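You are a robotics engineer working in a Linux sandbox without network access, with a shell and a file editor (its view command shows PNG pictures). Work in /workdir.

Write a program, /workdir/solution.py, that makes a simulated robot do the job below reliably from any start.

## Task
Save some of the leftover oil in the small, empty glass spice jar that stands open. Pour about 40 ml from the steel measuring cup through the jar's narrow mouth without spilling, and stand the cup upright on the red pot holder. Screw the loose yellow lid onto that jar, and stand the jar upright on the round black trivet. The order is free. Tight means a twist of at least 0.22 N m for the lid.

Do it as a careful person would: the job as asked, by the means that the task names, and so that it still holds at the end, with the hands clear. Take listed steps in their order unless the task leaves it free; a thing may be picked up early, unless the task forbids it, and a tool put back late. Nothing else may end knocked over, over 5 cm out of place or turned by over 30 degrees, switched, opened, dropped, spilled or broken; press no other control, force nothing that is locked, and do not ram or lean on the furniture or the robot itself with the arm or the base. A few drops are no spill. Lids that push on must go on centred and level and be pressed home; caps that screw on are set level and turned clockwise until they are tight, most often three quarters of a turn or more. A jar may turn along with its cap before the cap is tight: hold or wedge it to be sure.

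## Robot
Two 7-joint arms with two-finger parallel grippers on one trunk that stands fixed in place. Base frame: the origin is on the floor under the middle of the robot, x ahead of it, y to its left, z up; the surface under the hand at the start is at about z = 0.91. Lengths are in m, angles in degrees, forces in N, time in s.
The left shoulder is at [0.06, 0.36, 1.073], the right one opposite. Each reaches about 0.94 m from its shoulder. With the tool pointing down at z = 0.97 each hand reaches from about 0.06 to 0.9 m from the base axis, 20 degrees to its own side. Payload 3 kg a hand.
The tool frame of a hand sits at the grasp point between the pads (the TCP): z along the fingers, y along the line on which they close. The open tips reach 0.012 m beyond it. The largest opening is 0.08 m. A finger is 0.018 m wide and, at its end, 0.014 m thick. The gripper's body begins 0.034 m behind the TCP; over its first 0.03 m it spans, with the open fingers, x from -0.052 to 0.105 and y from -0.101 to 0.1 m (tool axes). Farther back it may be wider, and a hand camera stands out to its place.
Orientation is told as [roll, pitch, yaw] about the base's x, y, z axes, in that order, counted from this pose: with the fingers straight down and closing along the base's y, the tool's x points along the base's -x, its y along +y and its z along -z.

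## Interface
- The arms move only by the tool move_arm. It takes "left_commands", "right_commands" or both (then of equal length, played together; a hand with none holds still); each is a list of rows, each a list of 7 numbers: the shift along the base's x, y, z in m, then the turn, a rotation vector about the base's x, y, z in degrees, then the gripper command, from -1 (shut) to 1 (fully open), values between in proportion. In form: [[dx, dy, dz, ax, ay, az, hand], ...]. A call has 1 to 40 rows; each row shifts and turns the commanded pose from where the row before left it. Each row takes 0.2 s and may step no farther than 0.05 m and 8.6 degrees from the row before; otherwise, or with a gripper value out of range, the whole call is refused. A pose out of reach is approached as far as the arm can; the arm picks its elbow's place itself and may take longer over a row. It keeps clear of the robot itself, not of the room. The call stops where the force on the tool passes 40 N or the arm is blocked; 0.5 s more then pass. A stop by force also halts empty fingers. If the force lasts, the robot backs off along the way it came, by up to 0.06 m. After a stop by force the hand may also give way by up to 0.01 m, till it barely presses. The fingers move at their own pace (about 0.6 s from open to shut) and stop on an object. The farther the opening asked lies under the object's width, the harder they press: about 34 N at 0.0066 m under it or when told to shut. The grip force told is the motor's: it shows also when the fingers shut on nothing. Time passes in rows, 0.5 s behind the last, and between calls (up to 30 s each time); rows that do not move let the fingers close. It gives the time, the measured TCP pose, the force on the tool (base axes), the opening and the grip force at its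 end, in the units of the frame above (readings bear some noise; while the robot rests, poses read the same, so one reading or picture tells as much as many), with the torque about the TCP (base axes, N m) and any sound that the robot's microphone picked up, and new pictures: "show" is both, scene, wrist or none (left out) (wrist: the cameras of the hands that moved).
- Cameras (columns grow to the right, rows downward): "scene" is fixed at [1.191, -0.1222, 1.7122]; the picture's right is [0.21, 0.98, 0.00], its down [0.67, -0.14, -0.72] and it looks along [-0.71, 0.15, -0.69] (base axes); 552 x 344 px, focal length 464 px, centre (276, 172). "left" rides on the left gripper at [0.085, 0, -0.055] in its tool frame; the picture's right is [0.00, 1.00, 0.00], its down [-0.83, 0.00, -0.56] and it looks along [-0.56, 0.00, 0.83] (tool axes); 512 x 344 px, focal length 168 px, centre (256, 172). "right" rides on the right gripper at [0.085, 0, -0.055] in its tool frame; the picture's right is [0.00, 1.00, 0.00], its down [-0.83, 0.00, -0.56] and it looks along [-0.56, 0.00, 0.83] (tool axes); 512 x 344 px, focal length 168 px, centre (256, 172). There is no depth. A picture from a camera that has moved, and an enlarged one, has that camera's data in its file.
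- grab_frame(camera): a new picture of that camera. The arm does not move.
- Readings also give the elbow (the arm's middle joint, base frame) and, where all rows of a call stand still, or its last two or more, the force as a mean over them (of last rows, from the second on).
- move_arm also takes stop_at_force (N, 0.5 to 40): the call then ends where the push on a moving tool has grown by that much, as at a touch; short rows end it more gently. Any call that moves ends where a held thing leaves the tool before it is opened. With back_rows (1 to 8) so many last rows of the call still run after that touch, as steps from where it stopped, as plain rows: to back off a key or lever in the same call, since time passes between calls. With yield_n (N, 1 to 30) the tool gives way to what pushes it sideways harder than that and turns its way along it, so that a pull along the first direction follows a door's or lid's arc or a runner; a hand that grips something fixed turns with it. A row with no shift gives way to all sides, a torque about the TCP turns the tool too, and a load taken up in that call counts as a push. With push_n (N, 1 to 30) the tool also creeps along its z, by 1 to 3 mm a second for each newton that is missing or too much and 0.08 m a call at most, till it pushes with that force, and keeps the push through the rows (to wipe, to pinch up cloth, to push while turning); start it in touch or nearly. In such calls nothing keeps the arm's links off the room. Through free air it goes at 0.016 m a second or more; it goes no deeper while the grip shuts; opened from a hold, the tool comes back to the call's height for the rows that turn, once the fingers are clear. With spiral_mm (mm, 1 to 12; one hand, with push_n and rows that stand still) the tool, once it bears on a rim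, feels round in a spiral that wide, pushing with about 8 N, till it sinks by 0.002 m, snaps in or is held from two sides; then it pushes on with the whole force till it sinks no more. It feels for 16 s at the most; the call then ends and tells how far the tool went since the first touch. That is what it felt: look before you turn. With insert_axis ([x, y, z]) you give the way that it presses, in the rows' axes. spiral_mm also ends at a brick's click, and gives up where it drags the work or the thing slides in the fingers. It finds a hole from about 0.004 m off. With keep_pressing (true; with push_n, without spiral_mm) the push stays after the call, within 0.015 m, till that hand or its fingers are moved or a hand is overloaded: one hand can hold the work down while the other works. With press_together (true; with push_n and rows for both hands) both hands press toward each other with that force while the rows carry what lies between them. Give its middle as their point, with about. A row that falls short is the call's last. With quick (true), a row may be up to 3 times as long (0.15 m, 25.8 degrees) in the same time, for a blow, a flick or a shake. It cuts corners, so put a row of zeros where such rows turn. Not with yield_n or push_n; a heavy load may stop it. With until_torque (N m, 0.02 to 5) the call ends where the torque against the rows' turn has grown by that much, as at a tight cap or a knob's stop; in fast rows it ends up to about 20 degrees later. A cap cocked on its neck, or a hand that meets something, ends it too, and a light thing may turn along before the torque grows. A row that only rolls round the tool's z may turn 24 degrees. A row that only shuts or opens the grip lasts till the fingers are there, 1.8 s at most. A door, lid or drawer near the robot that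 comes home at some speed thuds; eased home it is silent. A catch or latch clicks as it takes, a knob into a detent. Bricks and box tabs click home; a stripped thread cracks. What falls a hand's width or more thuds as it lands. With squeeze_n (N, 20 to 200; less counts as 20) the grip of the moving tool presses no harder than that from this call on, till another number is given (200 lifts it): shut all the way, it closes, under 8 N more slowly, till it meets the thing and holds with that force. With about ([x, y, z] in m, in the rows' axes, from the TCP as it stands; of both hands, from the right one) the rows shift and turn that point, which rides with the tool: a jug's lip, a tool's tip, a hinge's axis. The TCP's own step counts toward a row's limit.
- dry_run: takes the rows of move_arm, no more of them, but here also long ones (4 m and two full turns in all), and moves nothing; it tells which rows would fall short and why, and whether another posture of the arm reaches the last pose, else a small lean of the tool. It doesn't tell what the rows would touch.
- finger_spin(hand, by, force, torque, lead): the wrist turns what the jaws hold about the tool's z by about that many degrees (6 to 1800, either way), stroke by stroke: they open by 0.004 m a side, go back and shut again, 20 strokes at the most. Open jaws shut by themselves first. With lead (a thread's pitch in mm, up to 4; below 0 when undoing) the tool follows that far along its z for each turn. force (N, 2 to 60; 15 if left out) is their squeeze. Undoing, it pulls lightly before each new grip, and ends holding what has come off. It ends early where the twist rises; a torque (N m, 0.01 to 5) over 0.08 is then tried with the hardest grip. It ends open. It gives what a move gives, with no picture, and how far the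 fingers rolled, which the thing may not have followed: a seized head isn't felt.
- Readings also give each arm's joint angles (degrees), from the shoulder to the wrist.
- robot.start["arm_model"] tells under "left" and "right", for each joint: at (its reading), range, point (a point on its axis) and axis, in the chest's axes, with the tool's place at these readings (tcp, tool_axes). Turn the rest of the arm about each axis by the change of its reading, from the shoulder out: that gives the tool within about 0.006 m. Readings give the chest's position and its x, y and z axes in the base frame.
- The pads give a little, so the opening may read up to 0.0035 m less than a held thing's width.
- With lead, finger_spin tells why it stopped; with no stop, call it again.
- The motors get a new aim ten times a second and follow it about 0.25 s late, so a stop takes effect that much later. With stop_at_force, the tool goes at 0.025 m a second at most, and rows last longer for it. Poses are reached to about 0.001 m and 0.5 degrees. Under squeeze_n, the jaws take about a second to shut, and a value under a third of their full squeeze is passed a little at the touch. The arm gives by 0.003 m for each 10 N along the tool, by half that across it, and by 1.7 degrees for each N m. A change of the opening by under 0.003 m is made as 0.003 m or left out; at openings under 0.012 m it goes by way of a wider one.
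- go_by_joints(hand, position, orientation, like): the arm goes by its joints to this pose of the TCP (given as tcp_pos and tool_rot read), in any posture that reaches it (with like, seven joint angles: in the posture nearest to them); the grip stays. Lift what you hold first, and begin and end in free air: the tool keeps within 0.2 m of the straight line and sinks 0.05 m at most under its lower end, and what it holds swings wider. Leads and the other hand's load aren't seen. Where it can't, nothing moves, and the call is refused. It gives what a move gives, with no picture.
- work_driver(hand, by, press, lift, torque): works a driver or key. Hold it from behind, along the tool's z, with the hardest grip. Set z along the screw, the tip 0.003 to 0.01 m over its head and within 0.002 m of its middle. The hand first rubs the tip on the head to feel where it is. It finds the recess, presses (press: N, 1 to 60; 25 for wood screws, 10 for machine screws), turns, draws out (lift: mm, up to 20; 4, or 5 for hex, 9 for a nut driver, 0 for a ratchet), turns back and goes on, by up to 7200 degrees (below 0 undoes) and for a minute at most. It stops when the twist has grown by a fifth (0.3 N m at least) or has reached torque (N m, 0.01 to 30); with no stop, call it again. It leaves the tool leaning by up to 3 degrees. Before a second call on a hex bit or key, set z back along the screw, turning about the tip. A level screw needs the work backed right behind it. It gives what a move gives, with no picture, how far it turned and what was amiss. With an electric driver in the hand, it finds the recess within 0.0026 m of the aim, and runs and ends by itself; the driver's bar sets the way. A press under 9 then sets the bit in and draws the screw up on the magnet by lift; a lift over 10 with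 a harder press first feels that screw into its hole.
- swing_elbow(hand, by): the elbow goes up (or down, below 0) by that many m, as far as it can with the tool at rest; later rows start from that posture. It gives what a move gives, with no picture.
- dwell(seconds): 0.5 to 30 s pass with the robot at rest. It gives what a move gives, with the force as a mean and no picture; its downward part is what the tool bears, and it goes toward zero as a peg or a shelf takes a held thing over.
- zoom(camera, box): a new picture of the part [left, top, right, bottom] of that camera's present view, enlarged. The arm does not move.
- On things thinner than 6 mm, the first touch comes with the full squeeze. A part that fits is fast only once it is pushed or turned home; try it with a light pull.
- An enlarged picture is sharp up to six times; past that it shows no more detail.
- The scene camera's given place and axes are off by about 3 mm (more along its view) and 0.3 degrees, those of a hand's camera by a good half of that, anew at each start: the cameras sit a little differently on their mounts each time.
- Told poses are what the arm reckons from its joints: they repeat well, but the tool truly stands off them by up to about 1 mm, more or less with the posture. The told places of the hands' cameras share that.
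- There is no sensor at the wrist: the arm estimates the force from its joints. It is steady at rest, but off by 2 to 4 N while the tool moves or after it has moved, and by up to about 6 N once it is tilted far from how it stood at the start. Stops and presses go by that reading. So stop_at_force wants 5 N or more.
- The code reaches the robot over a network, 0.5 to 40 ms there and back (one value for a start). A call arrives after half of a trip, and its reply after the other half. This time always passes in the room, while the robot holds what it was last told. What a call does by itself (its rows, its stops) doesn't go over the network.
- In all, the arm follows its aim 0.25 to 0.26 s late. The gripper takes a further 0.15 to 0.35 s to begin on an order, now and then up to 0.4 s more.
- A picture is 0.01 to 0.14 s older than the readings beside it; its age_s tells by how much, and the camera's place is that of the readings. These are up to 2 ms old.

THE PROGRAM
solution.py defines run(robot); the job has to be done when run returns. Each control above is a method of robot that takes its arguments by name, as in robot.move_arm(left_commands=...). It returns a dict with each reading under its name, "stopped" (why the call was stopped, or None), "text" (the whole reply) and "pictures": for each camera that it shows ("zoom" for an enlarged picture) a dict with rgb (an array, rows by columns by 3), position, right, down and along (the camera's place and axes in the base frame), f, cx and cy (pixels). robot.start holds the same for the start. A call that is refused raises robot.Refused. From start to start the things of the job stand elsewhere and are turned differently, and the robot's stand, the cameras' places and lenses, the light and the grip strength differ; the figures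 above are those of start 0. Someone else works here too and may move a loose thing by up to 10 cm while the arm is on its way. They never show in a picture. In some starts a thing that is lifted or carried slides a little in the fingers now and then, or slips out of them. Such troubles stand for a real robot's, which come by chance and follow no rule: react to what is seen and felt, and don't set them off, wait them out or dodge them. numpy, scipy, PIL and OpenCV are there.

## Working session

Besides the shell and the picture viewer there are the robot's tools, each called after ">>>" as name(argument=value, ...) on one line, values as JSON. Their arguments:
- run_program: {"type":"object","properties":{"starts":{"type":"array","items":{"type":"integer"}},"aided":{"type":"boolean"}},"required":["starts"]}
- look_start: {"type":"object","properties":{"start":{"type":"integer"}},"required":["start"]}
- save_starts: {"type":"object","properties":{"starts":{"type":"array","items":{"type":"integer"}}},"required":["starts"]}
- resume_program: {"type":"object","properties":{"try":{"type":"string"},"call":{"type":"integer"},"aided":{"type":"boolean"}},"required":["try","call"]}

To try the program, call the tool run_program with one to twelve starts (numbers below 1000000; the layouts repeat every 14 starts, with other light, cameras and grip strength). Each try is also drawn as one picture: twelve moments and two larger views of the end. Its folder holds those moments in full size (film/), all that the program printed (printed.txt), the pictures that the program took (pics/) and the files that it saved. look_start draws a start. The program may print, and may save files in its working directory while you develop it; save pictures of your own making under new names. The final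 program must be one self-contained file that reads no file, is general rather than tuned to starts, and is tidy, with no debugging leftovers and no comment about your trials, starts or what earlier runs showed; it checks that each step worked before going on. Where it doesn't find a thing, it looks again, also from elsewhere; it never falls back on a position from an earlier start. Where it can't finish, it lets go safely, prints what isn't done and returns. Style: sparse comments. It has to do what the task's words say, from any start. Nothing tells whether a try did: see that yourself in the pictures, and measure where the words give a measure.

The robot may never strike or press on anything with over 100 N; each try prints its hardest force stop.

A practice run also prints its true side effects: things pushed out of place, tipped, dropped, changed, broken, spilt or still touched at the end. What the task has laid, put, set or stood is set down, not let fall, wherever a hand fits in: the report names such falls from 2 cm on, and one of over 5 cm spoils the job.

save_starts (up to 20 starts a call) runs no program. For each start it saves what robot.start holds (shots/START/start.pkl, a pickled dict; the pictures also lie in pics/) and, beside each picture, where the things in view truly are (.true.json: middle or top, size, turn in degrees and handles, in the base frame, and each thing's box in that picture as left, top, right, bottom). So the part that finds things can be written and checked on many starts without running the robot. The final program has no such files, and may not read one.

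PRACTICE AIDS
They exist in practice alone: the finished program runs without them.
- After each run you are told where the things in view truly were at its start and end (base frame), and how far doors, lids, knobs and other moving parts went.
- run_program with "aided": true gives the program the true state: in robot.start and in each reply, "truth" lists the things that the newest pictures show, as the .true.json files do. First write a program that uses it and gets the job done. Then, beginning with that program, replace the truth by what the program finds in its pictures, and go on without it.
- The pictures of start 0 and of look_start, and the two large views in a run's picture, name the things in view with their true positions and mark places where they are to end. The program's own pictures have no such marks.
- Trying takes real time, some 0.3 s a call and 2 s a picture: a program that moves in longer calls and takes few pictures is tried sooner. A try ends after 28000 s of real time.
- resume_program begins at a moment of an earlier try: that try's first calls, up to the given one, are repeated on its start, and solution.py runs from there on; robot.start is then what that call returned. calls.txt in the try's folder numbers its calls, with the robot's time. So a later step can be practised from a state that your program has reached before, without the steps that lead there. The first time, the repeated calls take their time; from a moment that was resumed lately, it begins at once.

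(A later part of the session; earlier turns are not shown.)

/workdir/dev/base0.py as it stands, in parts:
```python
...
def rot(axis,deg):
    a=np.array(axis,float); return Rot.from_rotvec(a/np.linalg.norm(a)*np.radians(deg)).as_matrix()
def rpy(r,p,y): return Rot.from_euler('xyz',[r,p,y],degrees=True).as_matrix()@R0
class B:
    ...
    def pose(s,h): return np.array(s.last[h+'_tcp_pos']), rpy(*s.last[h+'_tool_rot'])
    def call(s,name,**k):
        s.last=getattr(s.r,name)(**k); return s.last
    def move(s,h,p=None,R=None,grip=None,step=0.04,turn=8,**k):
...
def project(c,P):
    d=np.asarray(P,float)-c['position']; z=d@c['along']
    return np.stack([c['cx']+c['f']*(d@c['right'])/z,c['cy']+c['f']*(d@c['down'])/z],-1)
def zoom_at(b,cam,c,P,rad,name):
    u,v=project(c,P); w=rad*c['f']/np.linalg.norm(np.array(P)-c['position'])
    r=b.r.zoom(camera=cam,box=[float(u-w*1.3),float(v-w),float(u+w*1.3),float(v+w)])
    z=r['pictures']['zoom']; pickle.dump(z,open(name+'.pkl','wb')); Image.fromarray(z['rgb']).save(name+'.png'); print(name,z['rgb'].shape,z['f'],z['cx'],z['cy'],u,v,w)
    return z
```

>>> run_program(starts=[0], aided=true)

```text
start 0: the program ran to its end; ended at 10 s after 14 calls; force stops 0; side effects: none; picture: runs/002_start0/film.png
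truly, at the start (base frame, m): measuring cup middle [0.466, -0.008, 0.936], turned -79.0 degrees; paprika jar middle [0.683, 0.045, 0.96], turned 35.0 degrees; pot holder middle [0.484, -0.272, 0.916], turned -13.0 degrees; trivet top [0.718, 0.281, 0.928], turned 23.0 degrees; lid middle [0.52, 0.12, 0.919], turned 90.0 degrees; lid middle [0.54, -0.43, 1.004], turned 90.0 degrees; trivet middle [0.718, 0.281, 0.919], turned 23.0 degrees; oregano jar middle [0.54, -0.43, 0.96], turned 90.0 degrees
truly, at the end (base frame, m): measuring cup middle [0.466, -0.008, 0.936], turned -79.0 degrees; paprika jar middle [0.683, 0.045, 0.96], turned 35.0 degrees; pot holder middle [0.484, -0.272, 0.916], turned -13.0 degrees; trivet top [0.718, 0.281, 0.928], turned 23.0 degrees; lid middle [0.54, -0.43, 1.004], turned 90.0 degrees; oregano jar middle [0.54, -0.43, 0.96], turned 90.0 degrees; lid middle [0.52, 0.12, 0.919], turned 90.0 degrees; trivet middle [0.718, 0.281, 0.919], turned 23.0 degrees
l's z of: [240.0, -90.0]
chest position: [-0.0003, 0.0002, 1.0729]
chest axes: [[1.0, 0.0, 0.0001], [0.0, 1.0, -0.0002], [-0.0001, 0.0002, 1.0]]
cup_a (344, 512, 3) 532.5 427.5 239.4 201.9343935607508 150.73834635559632 54.2418114239045
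jar_a (344, 512, 3) 902.8 413.5 -291.3 226.69793246544876 258.2268255195453 32.00094898015476
lid_a (344, 512, 3) 1520.5 147.8 123.1 267.9752354755167 177.42067199738975 18.97643086920187
hand_scene (344, 552, 3) 1174.9 195.1 326.5 307.96589042869647 110.85293809695051 68.00119016107777
time: 7.7
left_tcp_pos: [0.4499, 0.3493, 1.1995]
left_tool_rot: [0.0, 0.0, 0.0]
left_contact_force: [0.7, -1.5, -2.5]
left_torque: [0.08, 0.2, -0.07]
left_width: 0.0801
left_gripper_force: 0.1
left_joint angles: [2.7, -30.6, -0.9, 129.9, -0.5, 80.8, 2.0]
left_elbow: [-0.0301, 0.3662, 1.3871]
right_tcp_pos: [0.45, -0.2496, 1.1003]
right_tool_rot: [-0.1, -0.2, 90.3]
right_contact_force: [0.0, 1.0, -0.8]
right_torque: [-0.04, 0.13, 0.18]
right_width: 0.0801
right_gripper_force: 0.0
right_joint angles: [20.9, -26.5, -4.7, 141.1, -2.1, 65.2, -72.8]
right_elbow: [-0.001, -0.3901, 1.393]
right joints allow a turn about the tool's z of: [250.0, -190.0]
chest position: [-0.0001, 0.0001, 1.0729]
chest axes: [[1.0, 0.0, 0.0], [0.0, 1.0, -0.0001], [0.0, 0.0001, 1.0]]
time: 9.4
left_tcp_pos: [0.4497, 0.349, 1.1997]
left_tool_rot: [0.0, 0.0, 0.0]
left_contact_force: [-0.3, -0.5, -2.3]
left_torque: [0.03, 0.09, -0.07]
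left_width: 0.0801
left_gripper_force: 0.1
left_joint angles: [2.7, -30.7, -0.9, 129.9, -0.5, 80.8, 2.0]
left_elbow: [-0.0301, 0.3662, 1.3871]
right_tcp_pos: [0.46, -0.1998, 1.0199]
right_tool_rot: [0.3, -44.9, 89.5]
right_contact_force: [-0.1, -2.1, 0.6]
right_torque: [0.25, -0.02, 0.24]
right_width: 0.0801
right_gripper_force: 0.0
right_joint angles: [37.5, -19.0, -28.3, 150.6, 49.4, 49.4, -114.1]
right_elbow: [0.0569, -0.4121, 1.395]
right joints allow a turn about the tool's z of: [230.0, -170.0]
chest position: [-0.0002, -0.0001, 1.0729]
chest axes: [[1.0, 0.0, 0.0001], [0.0, 1.0, 0.0], [-0.0001, 0.0, 1.0]]
cup_b (344, 512, 3) 967.8 247.9 129.1 257.39941626332023 179.44741236400566 29.81225371179508
jar_b (344, 512, 3) 1181.6 1013.3 77.4 148.36397875629766 185.4573135481566 24.428455928862046
hand_scene2 (344, 552, 3) 1047.7 584.6 191.5 139.2020452466472 163.32894734027528 76.23583936650913
right hand would fall short: row 1 (row 1: the arm is stretched; short by 0.401 m and 0.0 degrees; no clear posture reaches the last pose from here)
```

```bash
cd /workdir; ls runs/002_start0 runs/002_start0/*/; head -c 1500 runs/002_start0/printed.txt; echo; cat runs/002_start0/calls.txt | cut -c1-150; cat > dev/tile.py <<'E'
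import sys,numpy as np,cv2
from PIL import Image
out=sys.argv[1]; ncol=int(sys.argv[2]); fs=sys.argv[3:]
ims=[]
for f in fs:
    im=np.array(Image.open(f).convert('RGB')); c=np.zeros((344,552,3),np.uint8)
    if im.shape[0]>344 or im.shape[1]>552:
        k=min(344/im.shape[0],552/im.shape[1]); im=cv2.resize(im,(int(im.shape[1]*k),int(im.shape[0]*k)),interpolation=cv2.INTER_AREA)
    c[:im.shape[0],:im.shape[1]]=im
    cv2.putText(c,f.split('/')[-1][:-4],(5,15),0,0.5,(255,255,0),1); ims.append(c)
while len(ims)%ncol: ims.append(np.zeros_like(ims[0]))
Image.fromarray(np.vstack([np.hstack(ims[i:i+ncol]) for i in range(0,len(ims),ncol)])).save(out)
E
cd runs/002_start0; python3 ../../dev/tile.py /workdir/dev/t.png 3 cup_scene.png cup_a.png cup_b.png jar_scene.png jar_a.png jar_b.png lid_a.png hand_scene.png hand_scene2.png
```

```text
runs/002_start0:
calls.txt
cup_a.pkl
cup_a.png
cup_b.pkl
cup_b.png
cup_scene.pkl
cup_scene.png
film
film.png
hand_scene.pkl
hand_scene.png
hand_scene2.pkl
hand_scene2.png
jar_a.pkl
jar_a.png
jar_b.pkl
jar_b.png
jar_scene.pkl
jar_scene.png
lid_a.pkl
lid_a.png
pics
printed.txt
solution.py

runs/002_start0/film/:
00_0s.png
01_0s.png
02_0s.png
03_8s.png
04_8s.png
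05_8s.png
06_8s.png
07_8s.png
08_8s.png
09_10s.png
10_10s.png
11_10s.png

runs/002_start0/pics/:
000_left.json
000_left.png
000_right.json
000_right.png
000_scene.json
000_scene.png
001_zoom.json
001_zoom.png
002_zoom.json
002_zoom.png
003_left.json
003_left.png
004_zoom.json
004_zoom.png
005_zoom.json
005_zoom.png
006_zoom.json
006_zoom.png
007_zoom.json
007_zoom.png
011_right.json
011_right.png
012_zoom.json
012_zoom.png
013_zoom.json
013_zoom.png
014_zoom.json
014_zoom.png
['Refused', 'start']
[{'name': 'measuring cup', 'centre': [0.466, -0.008, 0.936], 'size': [0.165, 0.078, 0.052], 'yaw': -79.0, 'tilt': 0, 'foot_top_z': [0.91, 0.962], 'handles': [[0.475, -0.055, 0.96]]}, {'name': 'paprika jar', 'centre': [0.683, 0.045, 0.96], 'size': [0.043, 0.043, 0.1], 'yaw': 35.0, 'tilt': 0, 'foot_top_z': [0.91, 1.01]}, {'name': 'pot holder', 'centre': [0.484, -0.272, 0.916], 'size': [0.182, 0.201, 0.012], 'yaw': -13.0, 'tilt': 0, 'foot_top_z': [0.91, 0.922]}, {'name': 'trivet', 'top': [0.718, 0.281, 0.928], 'size': [0.122, 0.122], 'yaw': 23.0}, {'name': 'lid', 'centre': [0.52, 0.12, 0.919], 'size': [0.039, 0.039, 0.018], 'yaw': 90.0, 'tilt': 0, 'foot_top_z': [0.91, 0.928]}, {'name': 'lid', 'centre': [0.54, -0.43, 1.004], 'size': [0.039, 0.039, 0.018], 'yaw': 90.0, 'tilt': 0, 'foot_top_z': [0.995, 1.013]}, {'name': 'trivet', 'centre': [0.718, 0.281, 0.919], 'size': [0.18, 0.18, 0.018], 'yaw': 23.0, 'tilt': 0, 'foot_top_z': [0.91, 0.928]}, {'name': 'oregano jar', 'centre': [0.54, -0.43, 0.96], 'size': [0.043, 0.043, 0.1], 'yaw': 90.0, 'tilt': 0, 'foot_top_z': [0.91, 1.01]}]
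cup_scene (344, 552, 3) 2628.0 268.4 86.0 277.36116512919386 187.17889179283458 30.41376620633742
jar_scene (344, 552, 3) 2266.4 127.7 -274.7 306.4183617766038 263.55244725428076 35.229675989614954
time: 2.2
left_tcp_pos: [0.4503, 0.0999, 1.0801]
left_tool_rot: [0.1, 0.0, 0.1]
left_contact_force: [0.2, -1.2, -1.8]
left_torque: [0.0, 0.02, 0.13]
left_width: 0.0801
left_gripper_force: 0.0

1 0.0 s zoom
2 0.2 s zoom
3 2.2 s move_arm
4 2.3 s zoom
5 2.4 s zoom
6 2.5 s zoom
7 2.7 s zoom
8 4.7 s move_arm
9 7.7 s move_arm
10 9.4 s move_arm
11 9.4 s zoom
12 9.5 s zoom
13 9.7 s zoom
14 9.9 s dry_run
```

View /workdir/dev/t.png

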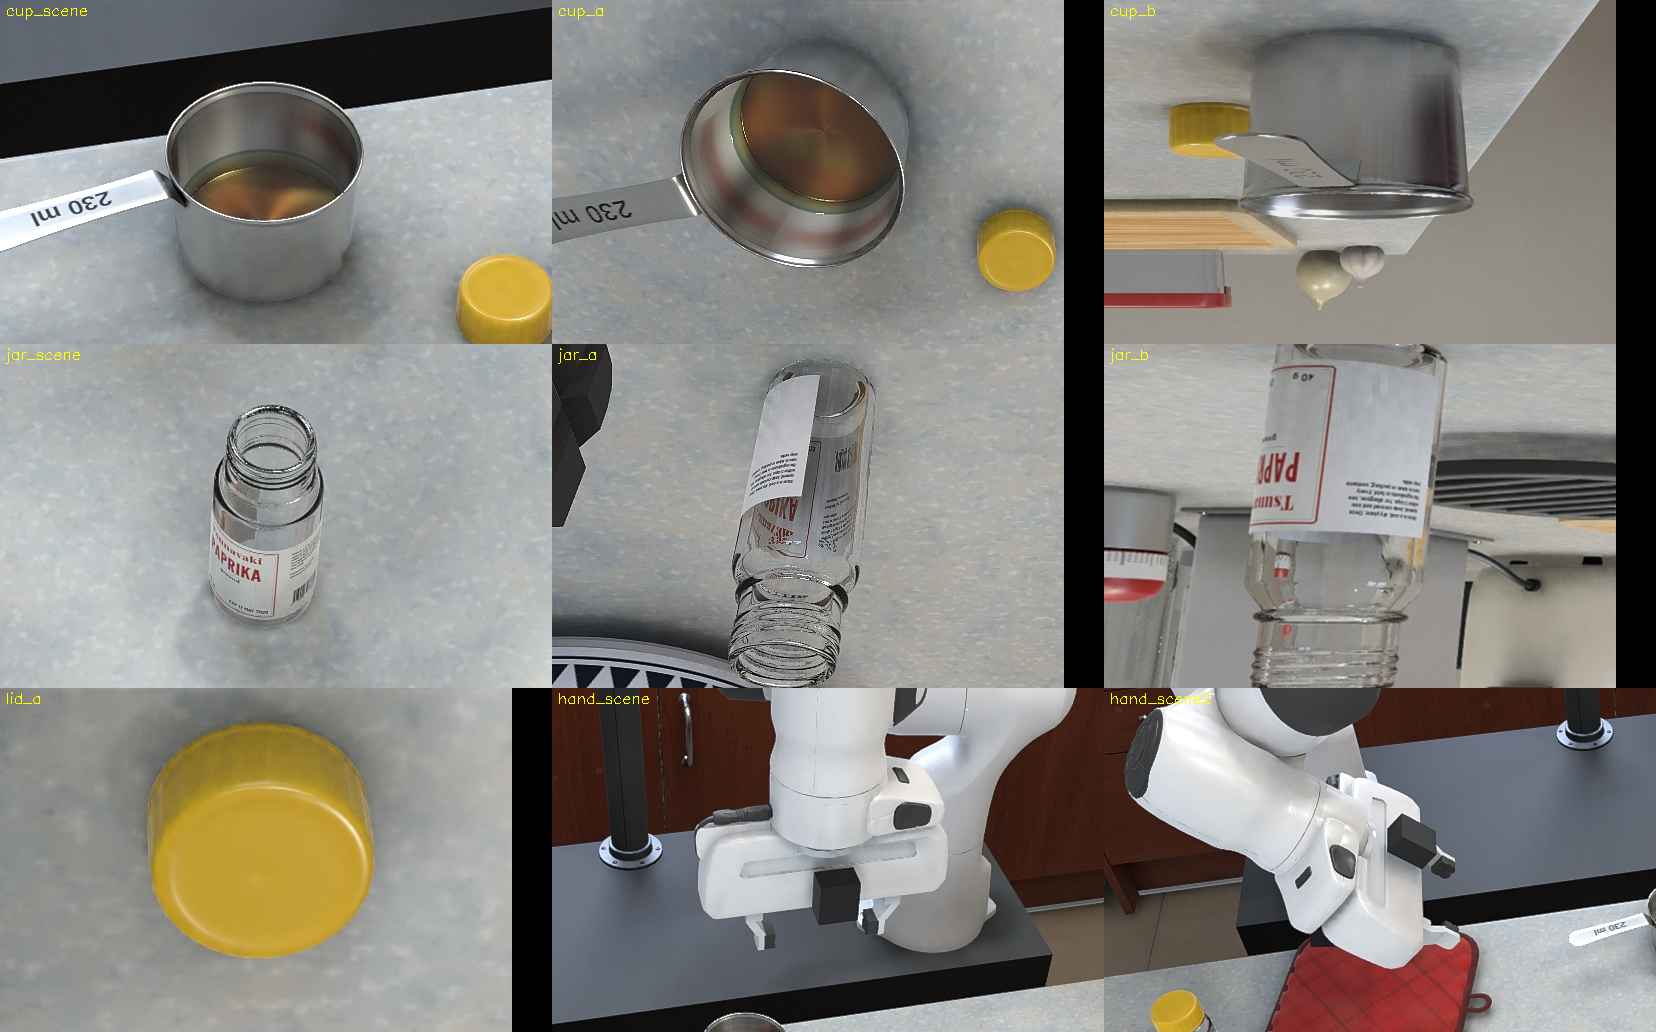

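```bash
cd /workdir; cat >> dev/base0.py <<'E'
def brief(r,h):
    keep=[l for l in r['text'].split('\n') if not any(l.startswith(k) for k in ('chest','left_','right_','left joints','right joints','time'))]
    return f"t={r['time']} p={r[h+'_tcp_pos']} r={r[h+'_tool_rot']} F={r[h+'_contact_force']} T={r[h+'_torque']} w={r[h+'_width']} g={r[h+'_gripper_force']} | "+' | '.join(keep)
def thing(r,name):
    return [t for t in r['truth'] if t['name']==name and 'centre' in t]
E
cat dev/base0.py > solution.py; cat >> solution.py <<'E'
def run(robot):
    b=B(robot); h='left'
    jar=np.array([0.683,0.045,0.96]); lid=np.array([0.52,0.12,0.92])
    sc=robot.start['pictures']['scene']
    def tr():
        r=robot.grab_frame(camera='scene'); print('   ',[(t['name'],t['centre'],t['yaw'],t['tilt']) for t in r['truth'] if t['name'] in('lid','paprika jar') and t['centre'][1]>-0.3])
    r=b.move('right',[0.4,-0.35,1.25],rpy(0,0,0))
    r=b.move(h,[0.52,0.12,1.0],rpy(0,0,0),grip=0.5); print(brief(r,h))
    r=b.move(h,[0.52,0.12,0.9245],rpy(0,0,0),step=0.02); print(brief(r,h))
    r=b.move(h,grip=-1); print(brief(r,h))
    r=b.move(h,[0.52,0.12,1.06],rpy(0,0,0),show='wrist'); print(brief(r,h))
    r=b.move(h,[0.683,0.045,1.06],rpy(0,0,0)); print(brief(r,h))
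    r=b.move(h,[0.683,0.045,1.03],rpy(0,0,0),show='wrist'); print(brief(r,h))
    zoom_at(b,h,r['pictures'][h],[0.683,0.045,1.015],0.035,'lid_over')
    r=b.move(h,[0.683,0.045,1.0],rpy(0,0,0),step=0.002,stop_at_force=5); print(brief(r,h)); tr()
    r=b.call('move_arm',left_commands=[[0,0,0,0,0,0,-1]]*5,push_n=8); print(brief(r,h)); tr()
    for i in range(6):
        r=b.call('move_arm',left_commands=[[0,0,0,0,0,-6,-1]]*5,push_n=8); print(brief(r,h)); tr()
    r=b.call('finger_spin',hand=h,by=720,force=15,torque=0.3,lead=3); print(brief(r,h)); tr()
    r=b.call('finger_spin',hand=h,by=360,force=15,torque=0.3,lead=3); print(brief(r,h)); tr()
    zoom_at(b,'scene',sc,jar,0.07,'jar_scene')
E
```

```text
(no output)
```

>>> run_program(starts=[0], aided=true)

```text
start 0: the program ran to its end; ended at 105 s after 29 calls; force stops 0; side effects: none; picture: runs/003_start0/film.png
truly, at the start (base frame, m): measuring cup middle [0.466, -0.008, 0.936], turned -79.0 degrees; paprika jar middle [0.683, 0.045, 0.96], turned 35.0 degrees; pot holder middle [0.484, -0.272, 0.916], turned -13.0 degrees; trivet top [0.718, 0.281, 0.928], turned 23.0 degrees; lid middle [0.52, 0.12, 0.919], turned 90.0 degrees; lid middle [0.54, -0.43, 1.004], turned 90.0 degrees; trivet middle [0.718, 0.281, 0.919], turned 23.0 degrees; oregano jar middle [0.54, -0.43, 0.96], turned 90.0 degrees
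truly, at the end (base frame, m): measuring cup middle [0.466, -0.008, 0.936], turned -79.0 degrees; paprika jar middle [0.684, 0.043, 0.96], turned 81.0 degrees; pot holder middle [0.484, -0.272, 0.916], turned -13.0 degrees; trivet top [0.718, 0.281, 0.928], turned 23.0 degrees; lid middle [0.684, 0.043, 1.005], turned -89.0 degrees; trivet middle [0.718, 0.281, 0.919], turned 23.0 degrees; lid middle [0.54, -0.43, 1.004], turned 90.0 degrees; oregano jar middle [0.54, -0.43, 0.96], turned 90.0 degrees; slow cooker middle [1.0, -0.1, 0.998], turned -19.0 degrees; stoneware crock middle [1.0, -0.1, 1.043], turned -19.0 degrees; heat dial middle [0.956, -0.226, 0.978], turned to 0.0 degrees (shut 0.0, open 180.0); salt shaker middle [0.53, -0.57, 0.954], turned 90.0 degrees; pepper mill middle [0.48, -0.65, 1.0], turned 90.0 degrees; lid middle [0.5, -0.75, 1.087], turned 90.0 degrees
truly, parts that move: heat dial turns from 0 (shut) to 180 (open) degrees: 0 at the start, 0 to 0 on the way, 0 at the end
ed; the commanded pose now lies on the row's line, as far along as the tool got
t=13.0 p=[0.6831, 0.0446, 1.0129] r=[-0.1, -0.1, 0.0] F=[-0.9, -0.6, -1.4] T=[-0.04, -0.11, -0.03] w=0.0385 g=33.5 | stopped in row 11 (left hand): the force on the tool changed by as much as was asked; the commanded pose now lies on the row's line, as far along as the tool got
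    [('paprika jar', [0.683, 0.044, 0.96], 35.0, 0), ('lid', [0.682, 0.044, 1.008], 90.0, 0)]
t=14.5 p=[0.6835, 0.0441, 1.0128] r=[0.2, -0.1, 0.0] F=[-2.7, 0.1, 7.1] T=[0.04, 0.12, 0.02] w=0.0385 g=34.0 | 
    [('paprika jar', [0.683, 0.044, 0.96], 35.0, 0), ('lid', [0.683, 0.044, 1.007], 90.0, 0)]
t=16.1 p=[0.6833, 0.0442, 1.0125] r=[0.0, -0.2, -29.8] F=[-2.2, -2.6, 10.0] T=[0.17, 0.06, 0.16] w=0.0385 g=34.0 | 
    [('paprika jar', [0.683, 0.044, 0.96], 35.0, 0), ('lid', [0.683, 0.044, 1.007], 60.0, 0)]
t=17.6 p=[0.6835, 0.0438, 1.0122] r=[0.1, -0.2, -59.7] F=[-0.2, 0.0, 7.9] T=[-0.01, 0.3, 0.1] w=0.0385 g=34.0 | 
    [('paprika jar', [0.683, 0.044, 0.96], 33.0, 0), ('lid', [0.683, 0.044, 1.007], 30.0, 0)]
t=19.1 p=[0.6833, 0.0438, 1.0118] r=[0.2, -0.2, -89.8] F=[-0.2, -2.0, 8.6] T=[-0.03, 0.42, 0.04] w=0.0385 g=34.3 | 
    [('paprika jar', [0.683, 0.044, 0.96], 32.0, 0), ('lid', [0.683, 0.044, 1.006], 0.0, 0)]
t=20.6 p=[0.6833, 0.0439, 1.0116] r=[0.3, -0.2, -120.0] F=[-0.2, -0.8, 5.0] T=[0.04, 0.34, 0.1] w=0.0385 g=33.9 | 
    [('paprika jar', [0.684, 0.044, 0.96], 31.0, 0), ('lid', [0.684, 0.044, 1.006], -30.0, 0)]
t=22.2 p=[0.6832, 0.0441, 1.0112] r=[0.2, 0.0, -149.9] F=[0.1, -2.3, 6.2] T=[0.17, 0.36, 0.01] w=0.0385 g=33.9 | 
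    [('paprika jar', [0.684, 0.044, 0.96], 30.0, 0), ('lid', [0.684, 0.044, 1.006], -60.0, 0)]
t=23.7 p=[0.6834, 0.0443, 1.011] r=[0.1, 0.1, -179.9] F=[0.1, -1.8, 5.9] T=[0.18, 0.32, 0.09] w=0.0385 g=34.0 | 
    [('paprika jar', [0.684, 0.044, 0.96], 29.0, 0), ('lid', [0.684, 0.044, 1.006], -90.0, 0)]
t=75.8 p=[0.6821, 0.0451, 1.0108] r=[0.0, 0.5, -179.8] F=[0.1, -3.8, -1.4] T=[0.43, 0.03, 0.08] w=0.0588 g=0.1 | fingers rolled: 720.0 | strokes: 5
    [('paprika jar', [0.685, 0.044, 0.96], 80.0, 0), ('lid', [0.685, 0.044, 1.005], -90.0, 0)]
t=105.4 p=[0.6827, 0.0444, 1.0109] r=[0.4, 0.6, -179.8] F=[1.9, -0.4, -1.5] T=[-0.14, 0.24, 0.09] w=0.0588 g=0.0 | fingers rolled: 360.0 | strokes: 3
    [('paprika jar', [0.684, 0.043, 0.96], 81.0, 0), ('lid', [0.684, 0.043, 1.005], -89.0, 0)]
jar_scene (344, 552, 3) 2266.4 127.7 -274.7 306.4183617766038 263.55244725428076 35.229675989614954
```

```bash
cd /workdir; d=$(ls -d runs/* | tail -1); cat $d/printed.txt
```

```text
t=3.7 p=[0.5194, 0.1197, 1.0002] r=[0.1, 0.1, 0.0] F=[0.2, -1.5, -2.1] T=[0.09, -0.02, -0.02] w=0.0598 g=0.1 | 
t=5.0 p=[0.5206, 0.1201, 0.9246] r=[0.0, 0.1, 0.0] F=[1.4, -1.1, -4.4] T=[0.1, 0.17, 0.04] w=0.0598 g=0.0 | 
t=6.6 p=[0.5206, 0.1201, 0.9244] r=[0.0, 0.1, -0.1] F=[1.3, -1.1, -4.6] T=[0.11, 0.15, 0.04] w=0.0385 g=33.9 | 
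t=7.9 p=[0.5197, 0.1205, 1.0599] r=[-0.1, -0.1, 0.0] F=[0.5, -1.3, -1.1] T=[0.0, 0.11, 0.03] w=0.0385 g=33.9 | 
t=9.4 p=[0.6836, 0.0447, 1.0596] r=[-0.1, -0.1, 0.0] F=[-0.6, -1.3, -2.4] T=[0.1, -0.02, -0.08] w=0.0385 g=34.2 | 
t=10.1 p=[0.6834, 0.0447, 1.0306] r=[-0.1, -0.2, 0.0] F=[-0.2, -2.2, -2.4] T=[0.08, -0.01, -0.06] w=0.0385 g=34.1 | 
lid_over (344, 512, 3) 542.5 256.3 11.6 255.92944797147533 221.64763215290375 53.2293033743041
STOP stopped in row 11 (left hand): the force on the tool changed by as much as was asked; the commanded pose now lies on the row's line, as far along as the tool got
t=13.0 p=[0.6831, 0.0446, 1.0129] r=[-0.1, -0.1, 0.0] F=[-0.9, -0.6, -1.4] T=[-0.04, -0.11, -0.03] w=0.0385 g=33.5 | stopped in row 11 (left hand): the force on the tool changed by as much as was asked; the commanded pose now lies on the row's line, as far along as the tool got
    [('paprika jar', [0.683, 0.044, 0.96], 35.0, 0), ('lid', [0.682, 0.044, 1.008], 90.0, 0)]
t=14.5 p=[0.6835, 0.0441, 1.0128] r=[0.2, -0.1, 0.0] F=[-2.7, 0.1, 7.1] T=[0.04, 0.12, 0.02] w=0.0385 g=34.0 | 
    [('paprika jar', [0.683, 0.044, 0.96], 35.0, 0), ('lid', [0.683, 0.044, 1.007], 90.0, 0)]
t=16.1 p=[0.6833, 0.0442, 1.0125] r=[0.0, -0.2, -29.8] F=[-2.2, -2.6, 10.0] T=[0.17, 0.06, 0.16] w=0.0385 g=34.0 | 
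    [('paprika jar', [0.683, 0.044, 0.96], 35.0, 0), ('lid', [0.683, 0.044, 1.007], 60.0, 0)]
t=17.6 p=[0.6835, 0.0438, 1.0122] r=[0.1, -0.2, -59.7] F=[-0.2, 0.0, 7.9] T=[-0.01, 0.3, 0.1] w=0.0385 g=34.0 | 
    [('paprika jar', [0.683, 0.044, 0.96], 33.0, 0), ('lid', [0.683, 0.044, 1.007], 30.0, 0)]
t=19.1 p=[0.6833, 0.0438, 1.0118] r=[0.2, -0.2, -89.8] F=[-0.2, -2.0, 8.6] T=[-0.03, 0.42, 0.04] w=0.0385 g=34.3 | 
    [('paprika jar', [0.683, 0.044, 0.96], 32.0, 0), ('lid', [0.683, 0.044, 1.006], 0.0, 0)]
t=20.6 p=[0.6833, 0.0439, 1.0116] r=[0.3, -0.2, -120.0] F=[-0.2, -0.8, 5.0] T=[0.04, 0.34, 0.1] w=0.0385 g=33.9 | 
    [('paprika jar', [0.684, 0.044, 0.96], 31.0, 0), ('lid', [0.684, 0.044, 1.006], -30.0, 0)]
t=22.2 p=[0.6832, 0.0441, 1.0112] r=[0.2, 0.0, -149.9] F=[0.1, -2.3, 6.2] T=[0.17, 0.36, 0.01] w=0.0385 g=33.9 | 
    [('paprika jar', [0.684, 0.044, 0.96], 30.0, 0), ('lid', [0.684, 0.044, 1.006], -60.0, 0)]
t=23.7 p=[0.6834, 0.0443, 1.011] r=[0.1, 0.1, -179.9] F=[0.1, -1.8, 5.9] T=[0.18, 0.32, 0.09] w=0.0385 g=34.0 | 
    [('paprika jar', [0.684, 0.044, 0.96], 29.0, 0), ('lid', [0.684, 0.044, 1.006], -90.0, 0)]
t=75.8 p=[0.6821, 0.0451, 1.0108] r=[0.0, 0.5, -179.8] F=[0.1, -3.8, -1.4] T=[0.43, 0.03, 0.08] w=0.0588 g=0.1 | fingers rolled: 720.0 | strokes: 5
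    [('paprika jar', [0.685, 0.044, 0.96], 80.0, 0), ('lid', [0.685, 0.044, 1.005], -90.0, 0)]
t=105.4 p=[0.6827, 0.0444, 1.0109] r=[0.4, 0.6, -179.8] F=[1.9, -0.4, -1.5] T=[-0.14, 0.24, 0.09] w=0.0588 g=0.0 | fingers rolled: 360.0 | strokes: 3
    [('paprika jar', [0.684, 0.043, 0.96], 81.0, 0), ('lid', [0.684, 0.043, 1.005], -89.0, 0)]
jar_scene (344, 552, 3) 2266.4 127.7 -274.7 306.4183617766038 263.55244725428076 35.229675989614954
```

```bash
cd /workdir; tail -5 runs/003_start0/calls.txt; cat >> dev/base0.py <<'E'
_log=open('log.txt','w')
def log(*a): print(*a,file=_log,flush=True)
E
cat dev/base0.py > solution.py; cat >> solution.py <<'E'
def run(robot):
    b=B(robot); h='left'
    def tr():
        r=robot.grab_frame(camera='scene'); log('   ',[(t['name'],t['centre'],t['yaw'],t['tilt']) for t in r['truth'] if t['name'] in('lid','paprika jar') and t['centre'][1]>-0.3])
    r=b.call('move_arm',left_commands=[[0,0,0,0,0,8,0.5]]*30); log(brief(r,h)); tr()
    r=b.move(h,[0.684,0.043,1.0108],rpy(0,0,60),grip=0.5); log(brief(r,h))
    r=b.move(h,grip=-1); log(brief(r,h)); tr()
    r=b.call('move_arm',left_commands=[[0,0,0,0,0,0,-1]]*8,push_n=30); log(brief(r,h)); tr()
    for i in range(8):
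        r=b.call('move_arm',left_commands=[[0,0,0,0,0,-2,-1]]*10,push_n=30); log(brief(r,h)); tr()
    r=b.call('move_arm',left_commands=[[0,0,0,0,0,2,-1]]*5,push_n=30); log(brief(r,h)); tr()
    r=b.call('move_arm',left_commands=[[0,0,0,0,0,-1,-1]]*30,push_n=30,until_torque=0.3); log(brief(r,h)); tr()
E
```

```text
25 75.8 s finger_spin
26 75.8 s grab_frame
27 105.4 s finger_spin
28 105.4 s grab_frame
29 105.4 s zoom
```

>>> resume_program(try="003_start0", call=28, aided=true)

```text
start 0: the program ran to its end; ended at 149 s after 27 calls; force stops 0; side effects: spice jar/cap is still touched; picture: runs/004_start0/film.png
truly, at the start (base frame, m): measuring cup middle [0.466, -0.008, 0.936], turned -79.0 degrees; paprika jar middle [0.683, 0.045, 0.96], turned 35.0 degrees; pot holder middle [0.484, -0.272, 0.916], turned -13.0 degrees; trivet top [0.718, 0.281, 0.928], turned 23.0 degrees; lid middle [0.52, 0.12, 0.919], turned 90.0 degrees; lid middle [0.54, -0.43, 1.004], turned 90.0 degrees; trivet middle [0.718, 0.281, 0.919], turned 23.0 degrees; oregano jar middle [0.54, -0.43, 0.96], turned 90.0 degrees
truly, at the end (base frame, m): measuring cup middle [0.466, -0.008, 0.936], turned -79.0 degrees; paprika jar middle [0.685, 0.039, 0.96], turned -72.0 degrees; pot holder middle [0.484, -0.272, 0.916], turned -13.0 degrees; trivet top [0.718, 0.281, 0.928], turned 23.0 degrees; lid middle [0.685, 0.04, 1.005], turned 91.0 degrees; trivet middle [0.718, 0.281, 0.919], turned 23.0 degrees; lid middle [0.54, -0.43, 1.004], turned 90.0 degrees; oregano jar middle [0.54, -0.43, 0.96], turned 90.0 degrees; slow cooker middle [1.0, -0.1, 0.998], turned -19.0 degrees; stoneware crock middle [1.0, -0.1, 1.043], turned -19.0 degrees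; heat dial middle [0.956, -0.226, 0.978], turned to 0.0 degrees (shut 0.0, open 180.0); salt shaker middle [0.53, -0.57, 0.954], turned 90.0 degrees; pepper mill middle [0.48, -0.65, 1.0], turned 90.0 degrees; lid middle [0.5, -0.75, 1.087], turned 90.0 degrees
truly, parts that move: heat dial turns from 0 (shut) to 180 (open) degrees: 0 at the start, 0 to 0 on the way, 0 at the end
```

```bash
cd /workdir; d=$(ls -d runs/* | tail -1); cat $d/log.txt
```

```text
t=111.9 p=[0.6826, 0.0439, 1.0102] r=[0.1, 0.7, 60.1] F=[1.8, -1.6, -2.2] T=[0.19, 0.25, 0.1] w=0.0588 g=0.1 | 
    [('paprika jar', [0.684, 0.043, 0.96], 81.0, 0), ('lid', [0.684, 0.043, 1.005], -89.0, 0)]
t=112.6 p=[0.6843, 0.0435, 1.0113] r=[0.3, 0.2, 59.9] F=[1.9, -1.5, -3.1] T=[0.09, 0.21, 0.03] w=0.0588 g=0.1 | 
t=114.2 p=[0.6842, 0.0433, 1.0111] r=[0.3, 0.2, 59.9] F=[1.9, -1.4, -3.3] T=[0.09, 0.18, 0.0] w=0.0381 g=34.1 | 
    [('paprika jar', [0.684, 0.043, 0.96], 81.0, 0), ('lid', [0.684, 0.043, 1.005], -89.0, 0)]
t=116.3 p=[0.6845, 0.0431, 1.0109] r=[0.0, 0.1, 59.9] F=[-2.5, 1.4, 30.2] T=[0.41, 0.67, -0.01] w=0.0381 g=33.5 | 
    [('paprika jar', [0.685, 0.043, 0.96], 81.0, 0), ('lid', [0.685, 0.043, 1.005], -89.0, 0)]
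t=118.9 p=[0.6852, 0.0425, 1.0105] r=[0.0, -0.1, 40.2] F=[-2.5, 1.9, 30.5] T=[0.35, 0.55, 0.0] w=0.0381 g=34.0 | 
    [('paprika jar', [0.685, 0.043, 0.96], 81.0, 0), ('lid', [0.685, 0.042, 1.005], -109.0, 0)]
t=121.4 p=[0.6857, 0.0419, 1.0105] r=[-0.3, -0.4, 20.4] F=[-1.9, -0.6, 30.8] T=[0.07, 0.36, 0.12] w=0.0381 g=33.6 | 
    [('paprika jar', [0.686, 0.042, 0.96], 68.0, 0), ('lid', [0.686, 0.042, 1.005], -129.0, 0)]
t=123.9 p=[0.6857, 0.0415, 1.0104] r=[-0.3, -0.7, 0.6] F=[-2.6, -1.0, 30.3] T=[0.05, 0.06, 0.11] w=0.0381 g=33.3 | 
    [('paprika jar', [0.686, 0.041, 0.96], 49.0, 0), ('lid', [0.686, 0.041, 1.005], -149.0, 0)]
t=126.5 p=[0.6861, 0.041, 1.0104] r=[0.0, -0.8, -19.7] F=[-1.0, -1.8, 30.4] T=[-0.03, 0.23, 0.2] w=0.0381 g=33.7 | 
    [('paprika jar', [0.686, 0.041, 0.96], 28.0, 0), ('lid', [0.686, 0.041, 1.005], -169.0, 0)]
t=129.0 p=[0.6854, 0.0404, 1.0106] r=[0.1, -0.9, -39.9] F=[-2.6, -2.9, 30.4] T=[-0.11, 0.24, 0.21] w=0.0381 g=33.3 | 
    [('paprika jar', [0.686, 0.04, 0.96], 8.0, 0), ('lid', [0.686, 0.04, 1.005], 171.0, 0)]
t=131.6 p=[0.6853, 0.0401, 1.0106] r=[0.3, -1.0, -59.8] F=[-1.5, -3.6, 29.4] T=[-0.05, 0.37, 0.21] w=0.0381 g=33.7 | 
    [('paprika jar', [0.686, 0.04, 0.96], -12.0, 0), ('lid', [0.686, 0.04, 1.005], 151.0, 1)]
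t=134.1 p=[0.6848, 0.0393, 1.0105] r=[0.6, -0.8, -79.9] F=[-0.5, -5.5, 27.5] T=[0.01, 0.56, 0.26] w=0.0381 g=34.0 | 
    [('paprika jar', [0.685, 0.039, 0.96], -32.0, 1), ('lid', [0.685, 0.04, 1.005], 131.0, 1)]
t=136.7 p=[0.6845, 0.0394, 1.0105] r=[0.5, -0.4, -99.8] F=[-4.2, -2.3, 30.5] T=[-0.17, 0.39, 0.16] w=0.0381 g=33.6 | 
    [('paprika jar', [0.685, 0.039, 0.96], -52.0, 0), ('lid', [0.685, 0.04, 1.005], 111.0, 0)]
t=138.2 p=[0.6853, 0.0415, 1.0106] r=[0.8, -0.4, -90.0] F=[-0.7, 0.0, 28.0] T=[-0.21, 0.45, -0.05] w=0.0381 g=33.6 | 
    [('paprika jar', [0.686, 0.041, 0.96], -42.0, 1), ('lid', [0.686, 0.041, 1.005], 121.0, 1)]
t=148.7 p=[0.6848, 0.0399, 1.0106] r=[0.8, 0.0, -120.0] F=[-1.0, -3.6, 30.3] T=[0.11, 0.67, 0.15] w=0.0381 g=33.7 | 
    [('paprika jar', [0.685, 0.039, 0.96], -72.0, 1), ('lid', [0.685, 0.04, 1.005], 91.0, 1)]
```

```bash
cd /workdir; cat >> dev/base0.py <<'E'
def path(b,h,poses,**k):
    p0,Ra=b.pose(h); rows=[]
    for p,R in poses:
        rows.append([*map(float,p-p0),*map(float,np.degrees(Rot.from_matrix(R@Ra.T).as_rotvec())),b.grip[h]]); p0,Ra=p,R
    for i in range(0,len(rows),40):
        r=b.call('move_arm',**{h+'_commands':rows[i:i+40]},**k)
        if r['stopped']: log('STOP',r['stopped']); break
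    return r
def savepic(c,name):
    pickle.dump(c,open(name+'.pkl','wb')); Image.fromarray(c['rgb']).save(name+'.png')
def zoom_at(b,cam,c,P,rad,name):
    u,v=project(c,P); w=rad*c['f']/((np.array(P)-c['position'])@c['along'])
    r=b.r.zoom(camera=cam,box=[float(u-w*1.3),float(v-w),float(u+w*1.3),float(v+w)])
    z=r['pictures']['zoom']; savepic(z,name); return z
E
cat dev/base0.py > solution.py; cat >> solution.py <<'E'
def run(robot):
    b=B(robot); h='right'
    jar=np.array([0.683,0.045,1.01]); cup=np.array([0.4577,0.0347,0.962]); yaw=-79
    d=np.array([np.cos(np.radians(yaw)),np.sin(np.radians(yaw)),0])
    sc=robot.start['pictures']['scene']
    def tr():
        r=robot.grab_frame(camera='scene'); log('   ',[(t['name'],t['centre'],t['yaw'],t['tilt']) for t in r['truth'] if t['name'] in('measuring cup','paprika jar')])
    r=b.move('left',[0.45,0.4,1.25],rpy(0,0,0))
    g=cup+0.07*d
    r=b.move(h,g+[0,0,0.1],rpy(0,0,yaw),grip=0.3,show='wrist'); log(brief(r,h))
    zoom_at(b,h,r['pictures'][h],cup+0.04*d,0.09,'above')
    r=b.move(h,g+[0,0,-0.003],rpy(0,0,yaw),step=0.02,show='wrist'); log(brief(r,h)); savepic(r['pictures'][h],'at')
    r=b.move(h,grip=-1,show='wrist'); log(brief(r,h)); savepic(r['pictures'][h],'shut'); tr()
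    r=b.move(h,g+[0,0,0.14],rpy(0,0,yaw),step=0.01,show='wrist'); log(brief(r,h)); savepic(r['pictures'][h],'lifted'); tr()
    y2=-60; Ry=rpy(0,0,y2); u=np.array([np.cos(np.radians(y2-90)),np.sin(np.radians(y2-90)),0])
    lip=np.array([0.07,0,-0.003])+0.039*(Ry.T@u); ax=np.cross([0,0,1],u); log(lip)
    def pp(phi):
        R=rot(ax,phi)@Ry if phi else Ry
        hh=min(0.06,0.005+0.014/np.tan(np.radians(max(phi,1))))
        return jar-0.003*u+[0,0,hh]-R@lip,R
    r=b.move(h,*pp(0),step=0.01,turn=3); log(brief(r,h))
    phi=0
    for nxt in (20,35,42,46,50,54,58,62,66,70):
        st=2 if nxt<=35 else 0.4
        r=path(b,h,[pp(a) for a in np.linspace(phi,nxt,int(np.ceil((nxt-phi)/st))+1)[1:]],show='wrist'); phi=nxt
        log(phi,brief(r,h)); savepic(r['pictures'][h],f'w{phi}')
        zoom_at(b,'scene',sc,jar+[0,0,-0.02],0.09,f's{phi}')
    tr()
    r=path(b,h,[pp(a) for a in np.arange(68,-1,-2)],show='wrist'); savepic(r['pictures'][h],'back')
    zoom_at(b,'scene',sc,jar+[0,0,-0.02],0.09,'send')
E
```

```text
(no output)
```

>>> run_program(starts=[0], aided=true)

```text
start 0: the program ran to its end; ended at 55 s after 32 calls; force stops 0; side effects: measuring cup is still touched; picture: runs/005_start0/film.png
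truly, at the start (base frame, m): measuring cup middle [0.466, -0.008, 0.936], turned -79.0 degrees; paprika jar middle [0.683, 0.045, 0.96], turned 35.0 degrees; pot holder middle [0.484, -0.272, 0.916], turned -13.0 degrees; trivet top [0.718, 0.281, 0.928], turned 23.0 degrees; lid middle [0.52, 0.12, 0.919], turned 90.0 degrees; lid middle [0.54, -0.43, 1.004], turned 90.0 degrees; trivet middle [0.718, 0.281, 0.919], turned 23.0 degrees; oregano jar middle [0.54, -0.43, 0.96], turned 90.0 degrees
truly, at the end (base frame, m): measuring cup middle [0.741, 0.028, 1.043], turned -60.0 degrees; paprika jar middle [0.683, 0.045, 0.96], turned 35.0 degrees; pot holder middle [0.484, -0.272, 0.916], turned -13.0 degrees; trivet top [0.718, 0.281, 0.928], turned 23.0 degrees; stoneware crock middle [1.0, -0.1, 1.043], turned -19.0 degrees; slow cooker middle [1.0, -0.1, 0.998], turned -19.0 degrees; lid middle [0.52, 0.12, 0.919], turned 90.0 degrees; trivet middle [0.718, 0.281, 0.919], turned 23.0 degrees; heat dial middle [0.956, -0.226, 0.978], turned to 0.0 degrees (shut 0.0, open 180.0)
truly, parts that move: heat dial turns from 0 (shut) to 180 (open) degrees: 0 at the start, 0 to 0 on the way, 0 at the end
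```

```bash
cd /workdir; d=$(ls -d runs/* | tail -1); cat $d/log.txt; cd $d; python3 ../../dev/tile.py /workdir/dev/t.png 3 above.png shut.png lifted.png w20.png w35.png w46.png w54.png w62.png w70.png;  python3 ../../dev/tile.py /workdir/dev/t2.png 3 s42.png s50.png s54.png s58.png s66.png send.png
```

```text
t=3.9 p=[0.471, -0.0333, 1.0618] r=[0.0, 0.1, -79.1] F=[0.8, 0.5, 0.1] T=[-0.01, -0.04, 0.24] w=0.0522 g=0.0 | 
t=5.7 p=[0.4712, -0.0345, 0.9593] r=[0.0, 0.1, -79.0] F=[-0.2, -0.9, -0.7] T=[0.08, -0.26, 0.1] w=0.0522 g=0.1 | 
t=7.4 p=[0.4715, -0.0343, 0.959] r=[0.0, 0.1, -79.0] F=[-0.1, -0.3, -0.7] T=[0.04, -0.25, 0.07] w=0.0175 g=33.6 | 
    [('measuring cup', [0.466, -0.008, 0.936], -79.0, 0), ('paprika jar', [0.683, 0.045, 0.96], 35.0, 0)]
t=11.1 p=[0.4709, -0.0348, 1.1018] r=[-0.1, -0.2, -79.0] F=[1.0, 0.7, -1.8] T=[-0.08, 0.04, -0.18] w=0.0175 g=33.9 | 
    [('measuring cup', [0.466, -0.008, 1.078], -79.0, 1), ('paprika jar', [0.683, 0.045, 0.96], 35.0, 0)]
[ 0.07  -0.039 -0.003]
t=17.7 p=[0.7475, 0.0056, 1.069] r=[0.2, 0.0, -60.5] F=[0.9, -0.5, -2.3] T=[-0.01, -0.03, 0.08] w=0.0175 g=34.0 | right hand out of reach, approached as far as the arm can: row 29 (row 29: the arm is stretched; short by 0.008 m and 0.0 degrees)
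20 t=20.2 p=[0.7526, 0.0048, 1.0638] r=[19.9, -0.1, -59.9] F=[0.4, -0.4, -1.1] T=[0.28, -0.06, 0.23] w=0.0175 g=33.8 | 
35 t=22.8 p=[0.7499, 0.0019, 1.0536] r=[34.9, 0.1, -60.1] F=[-0.2, 0.4, -1.2] T=[0.11, 0.0, 0.1] w=0.0175 g=33.6 | 
42 t=27.2 p=[0.7485, 0.0015, 1.0552] r=[41.8, -0.3, -59.6] F=[-0.4, -0.7, 0.1] T=[0.2, 0.1, 0.27] w=0.0175 g=34.0 | 
46 t=30.0 p=[0.7457, 0.0001, 1.0544] r=[46.3, 0.0, -60.0] F=[0.2, 0.6, -0.7] T=[-0.01, 0.04, -0.01] w=0.0175 g=33.7 | 
50 t=32.8 p=[0.7434, -0.0007, 1.0549] r=[50.1, -0.1, -60.0] F=[0.8, -2.0, -0.3] T=[0.29, 0.37, 0.31] w=0.0175 g=33.9 | 
54 t=35.6 p=[0.7429, -0.0013, 1.0541] r=[53.9, 0.0, -60.0] F=[-0.1, 0.0, 0.9] T=[0.04, 0.2, 0.11] w=0.0175 g=34.0 | 
58 t=38.4 p=[0.741, -0.0019, 1.055] r=[58.1, 0.0, -59.9] F=[1.6, -1.8, -0.2] T=[0.18, 0.27, 0.4] w=0.0175 g=33.9 | 
62 t=41.3 p=[0.7382, -0.0037, 1.0564] r=[61.9, 0.2, -60.3] F=[0.8, -1.1, 1.0] T=[0.11, 0.31, 0.25] w=0.0175 g=33.5 | 
66 t=44.2 p=[0.7365, -0.005, 1.0546] r=[65.9, 0.1, -59.8] F=[0.1, -2.8, -1.3] T=[0.55, 0.09, 0.3] w=0.0175 g=34.3 | 
70 t=47.1 p=[0.7345, -0.0056, 1.0555] r=[70.0, -0.1, -60.0] F=[1.1, -0.5, -1.1] T=[0.39, 0.22, 0.08] w=0.0175 g=34.2 | 
    [('measuring cup', [0.741, 0.029, 1.048], -61.0, 70), ('paprika jar', [0.683, 0.045, 0.96], 35.0, 0)]
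```

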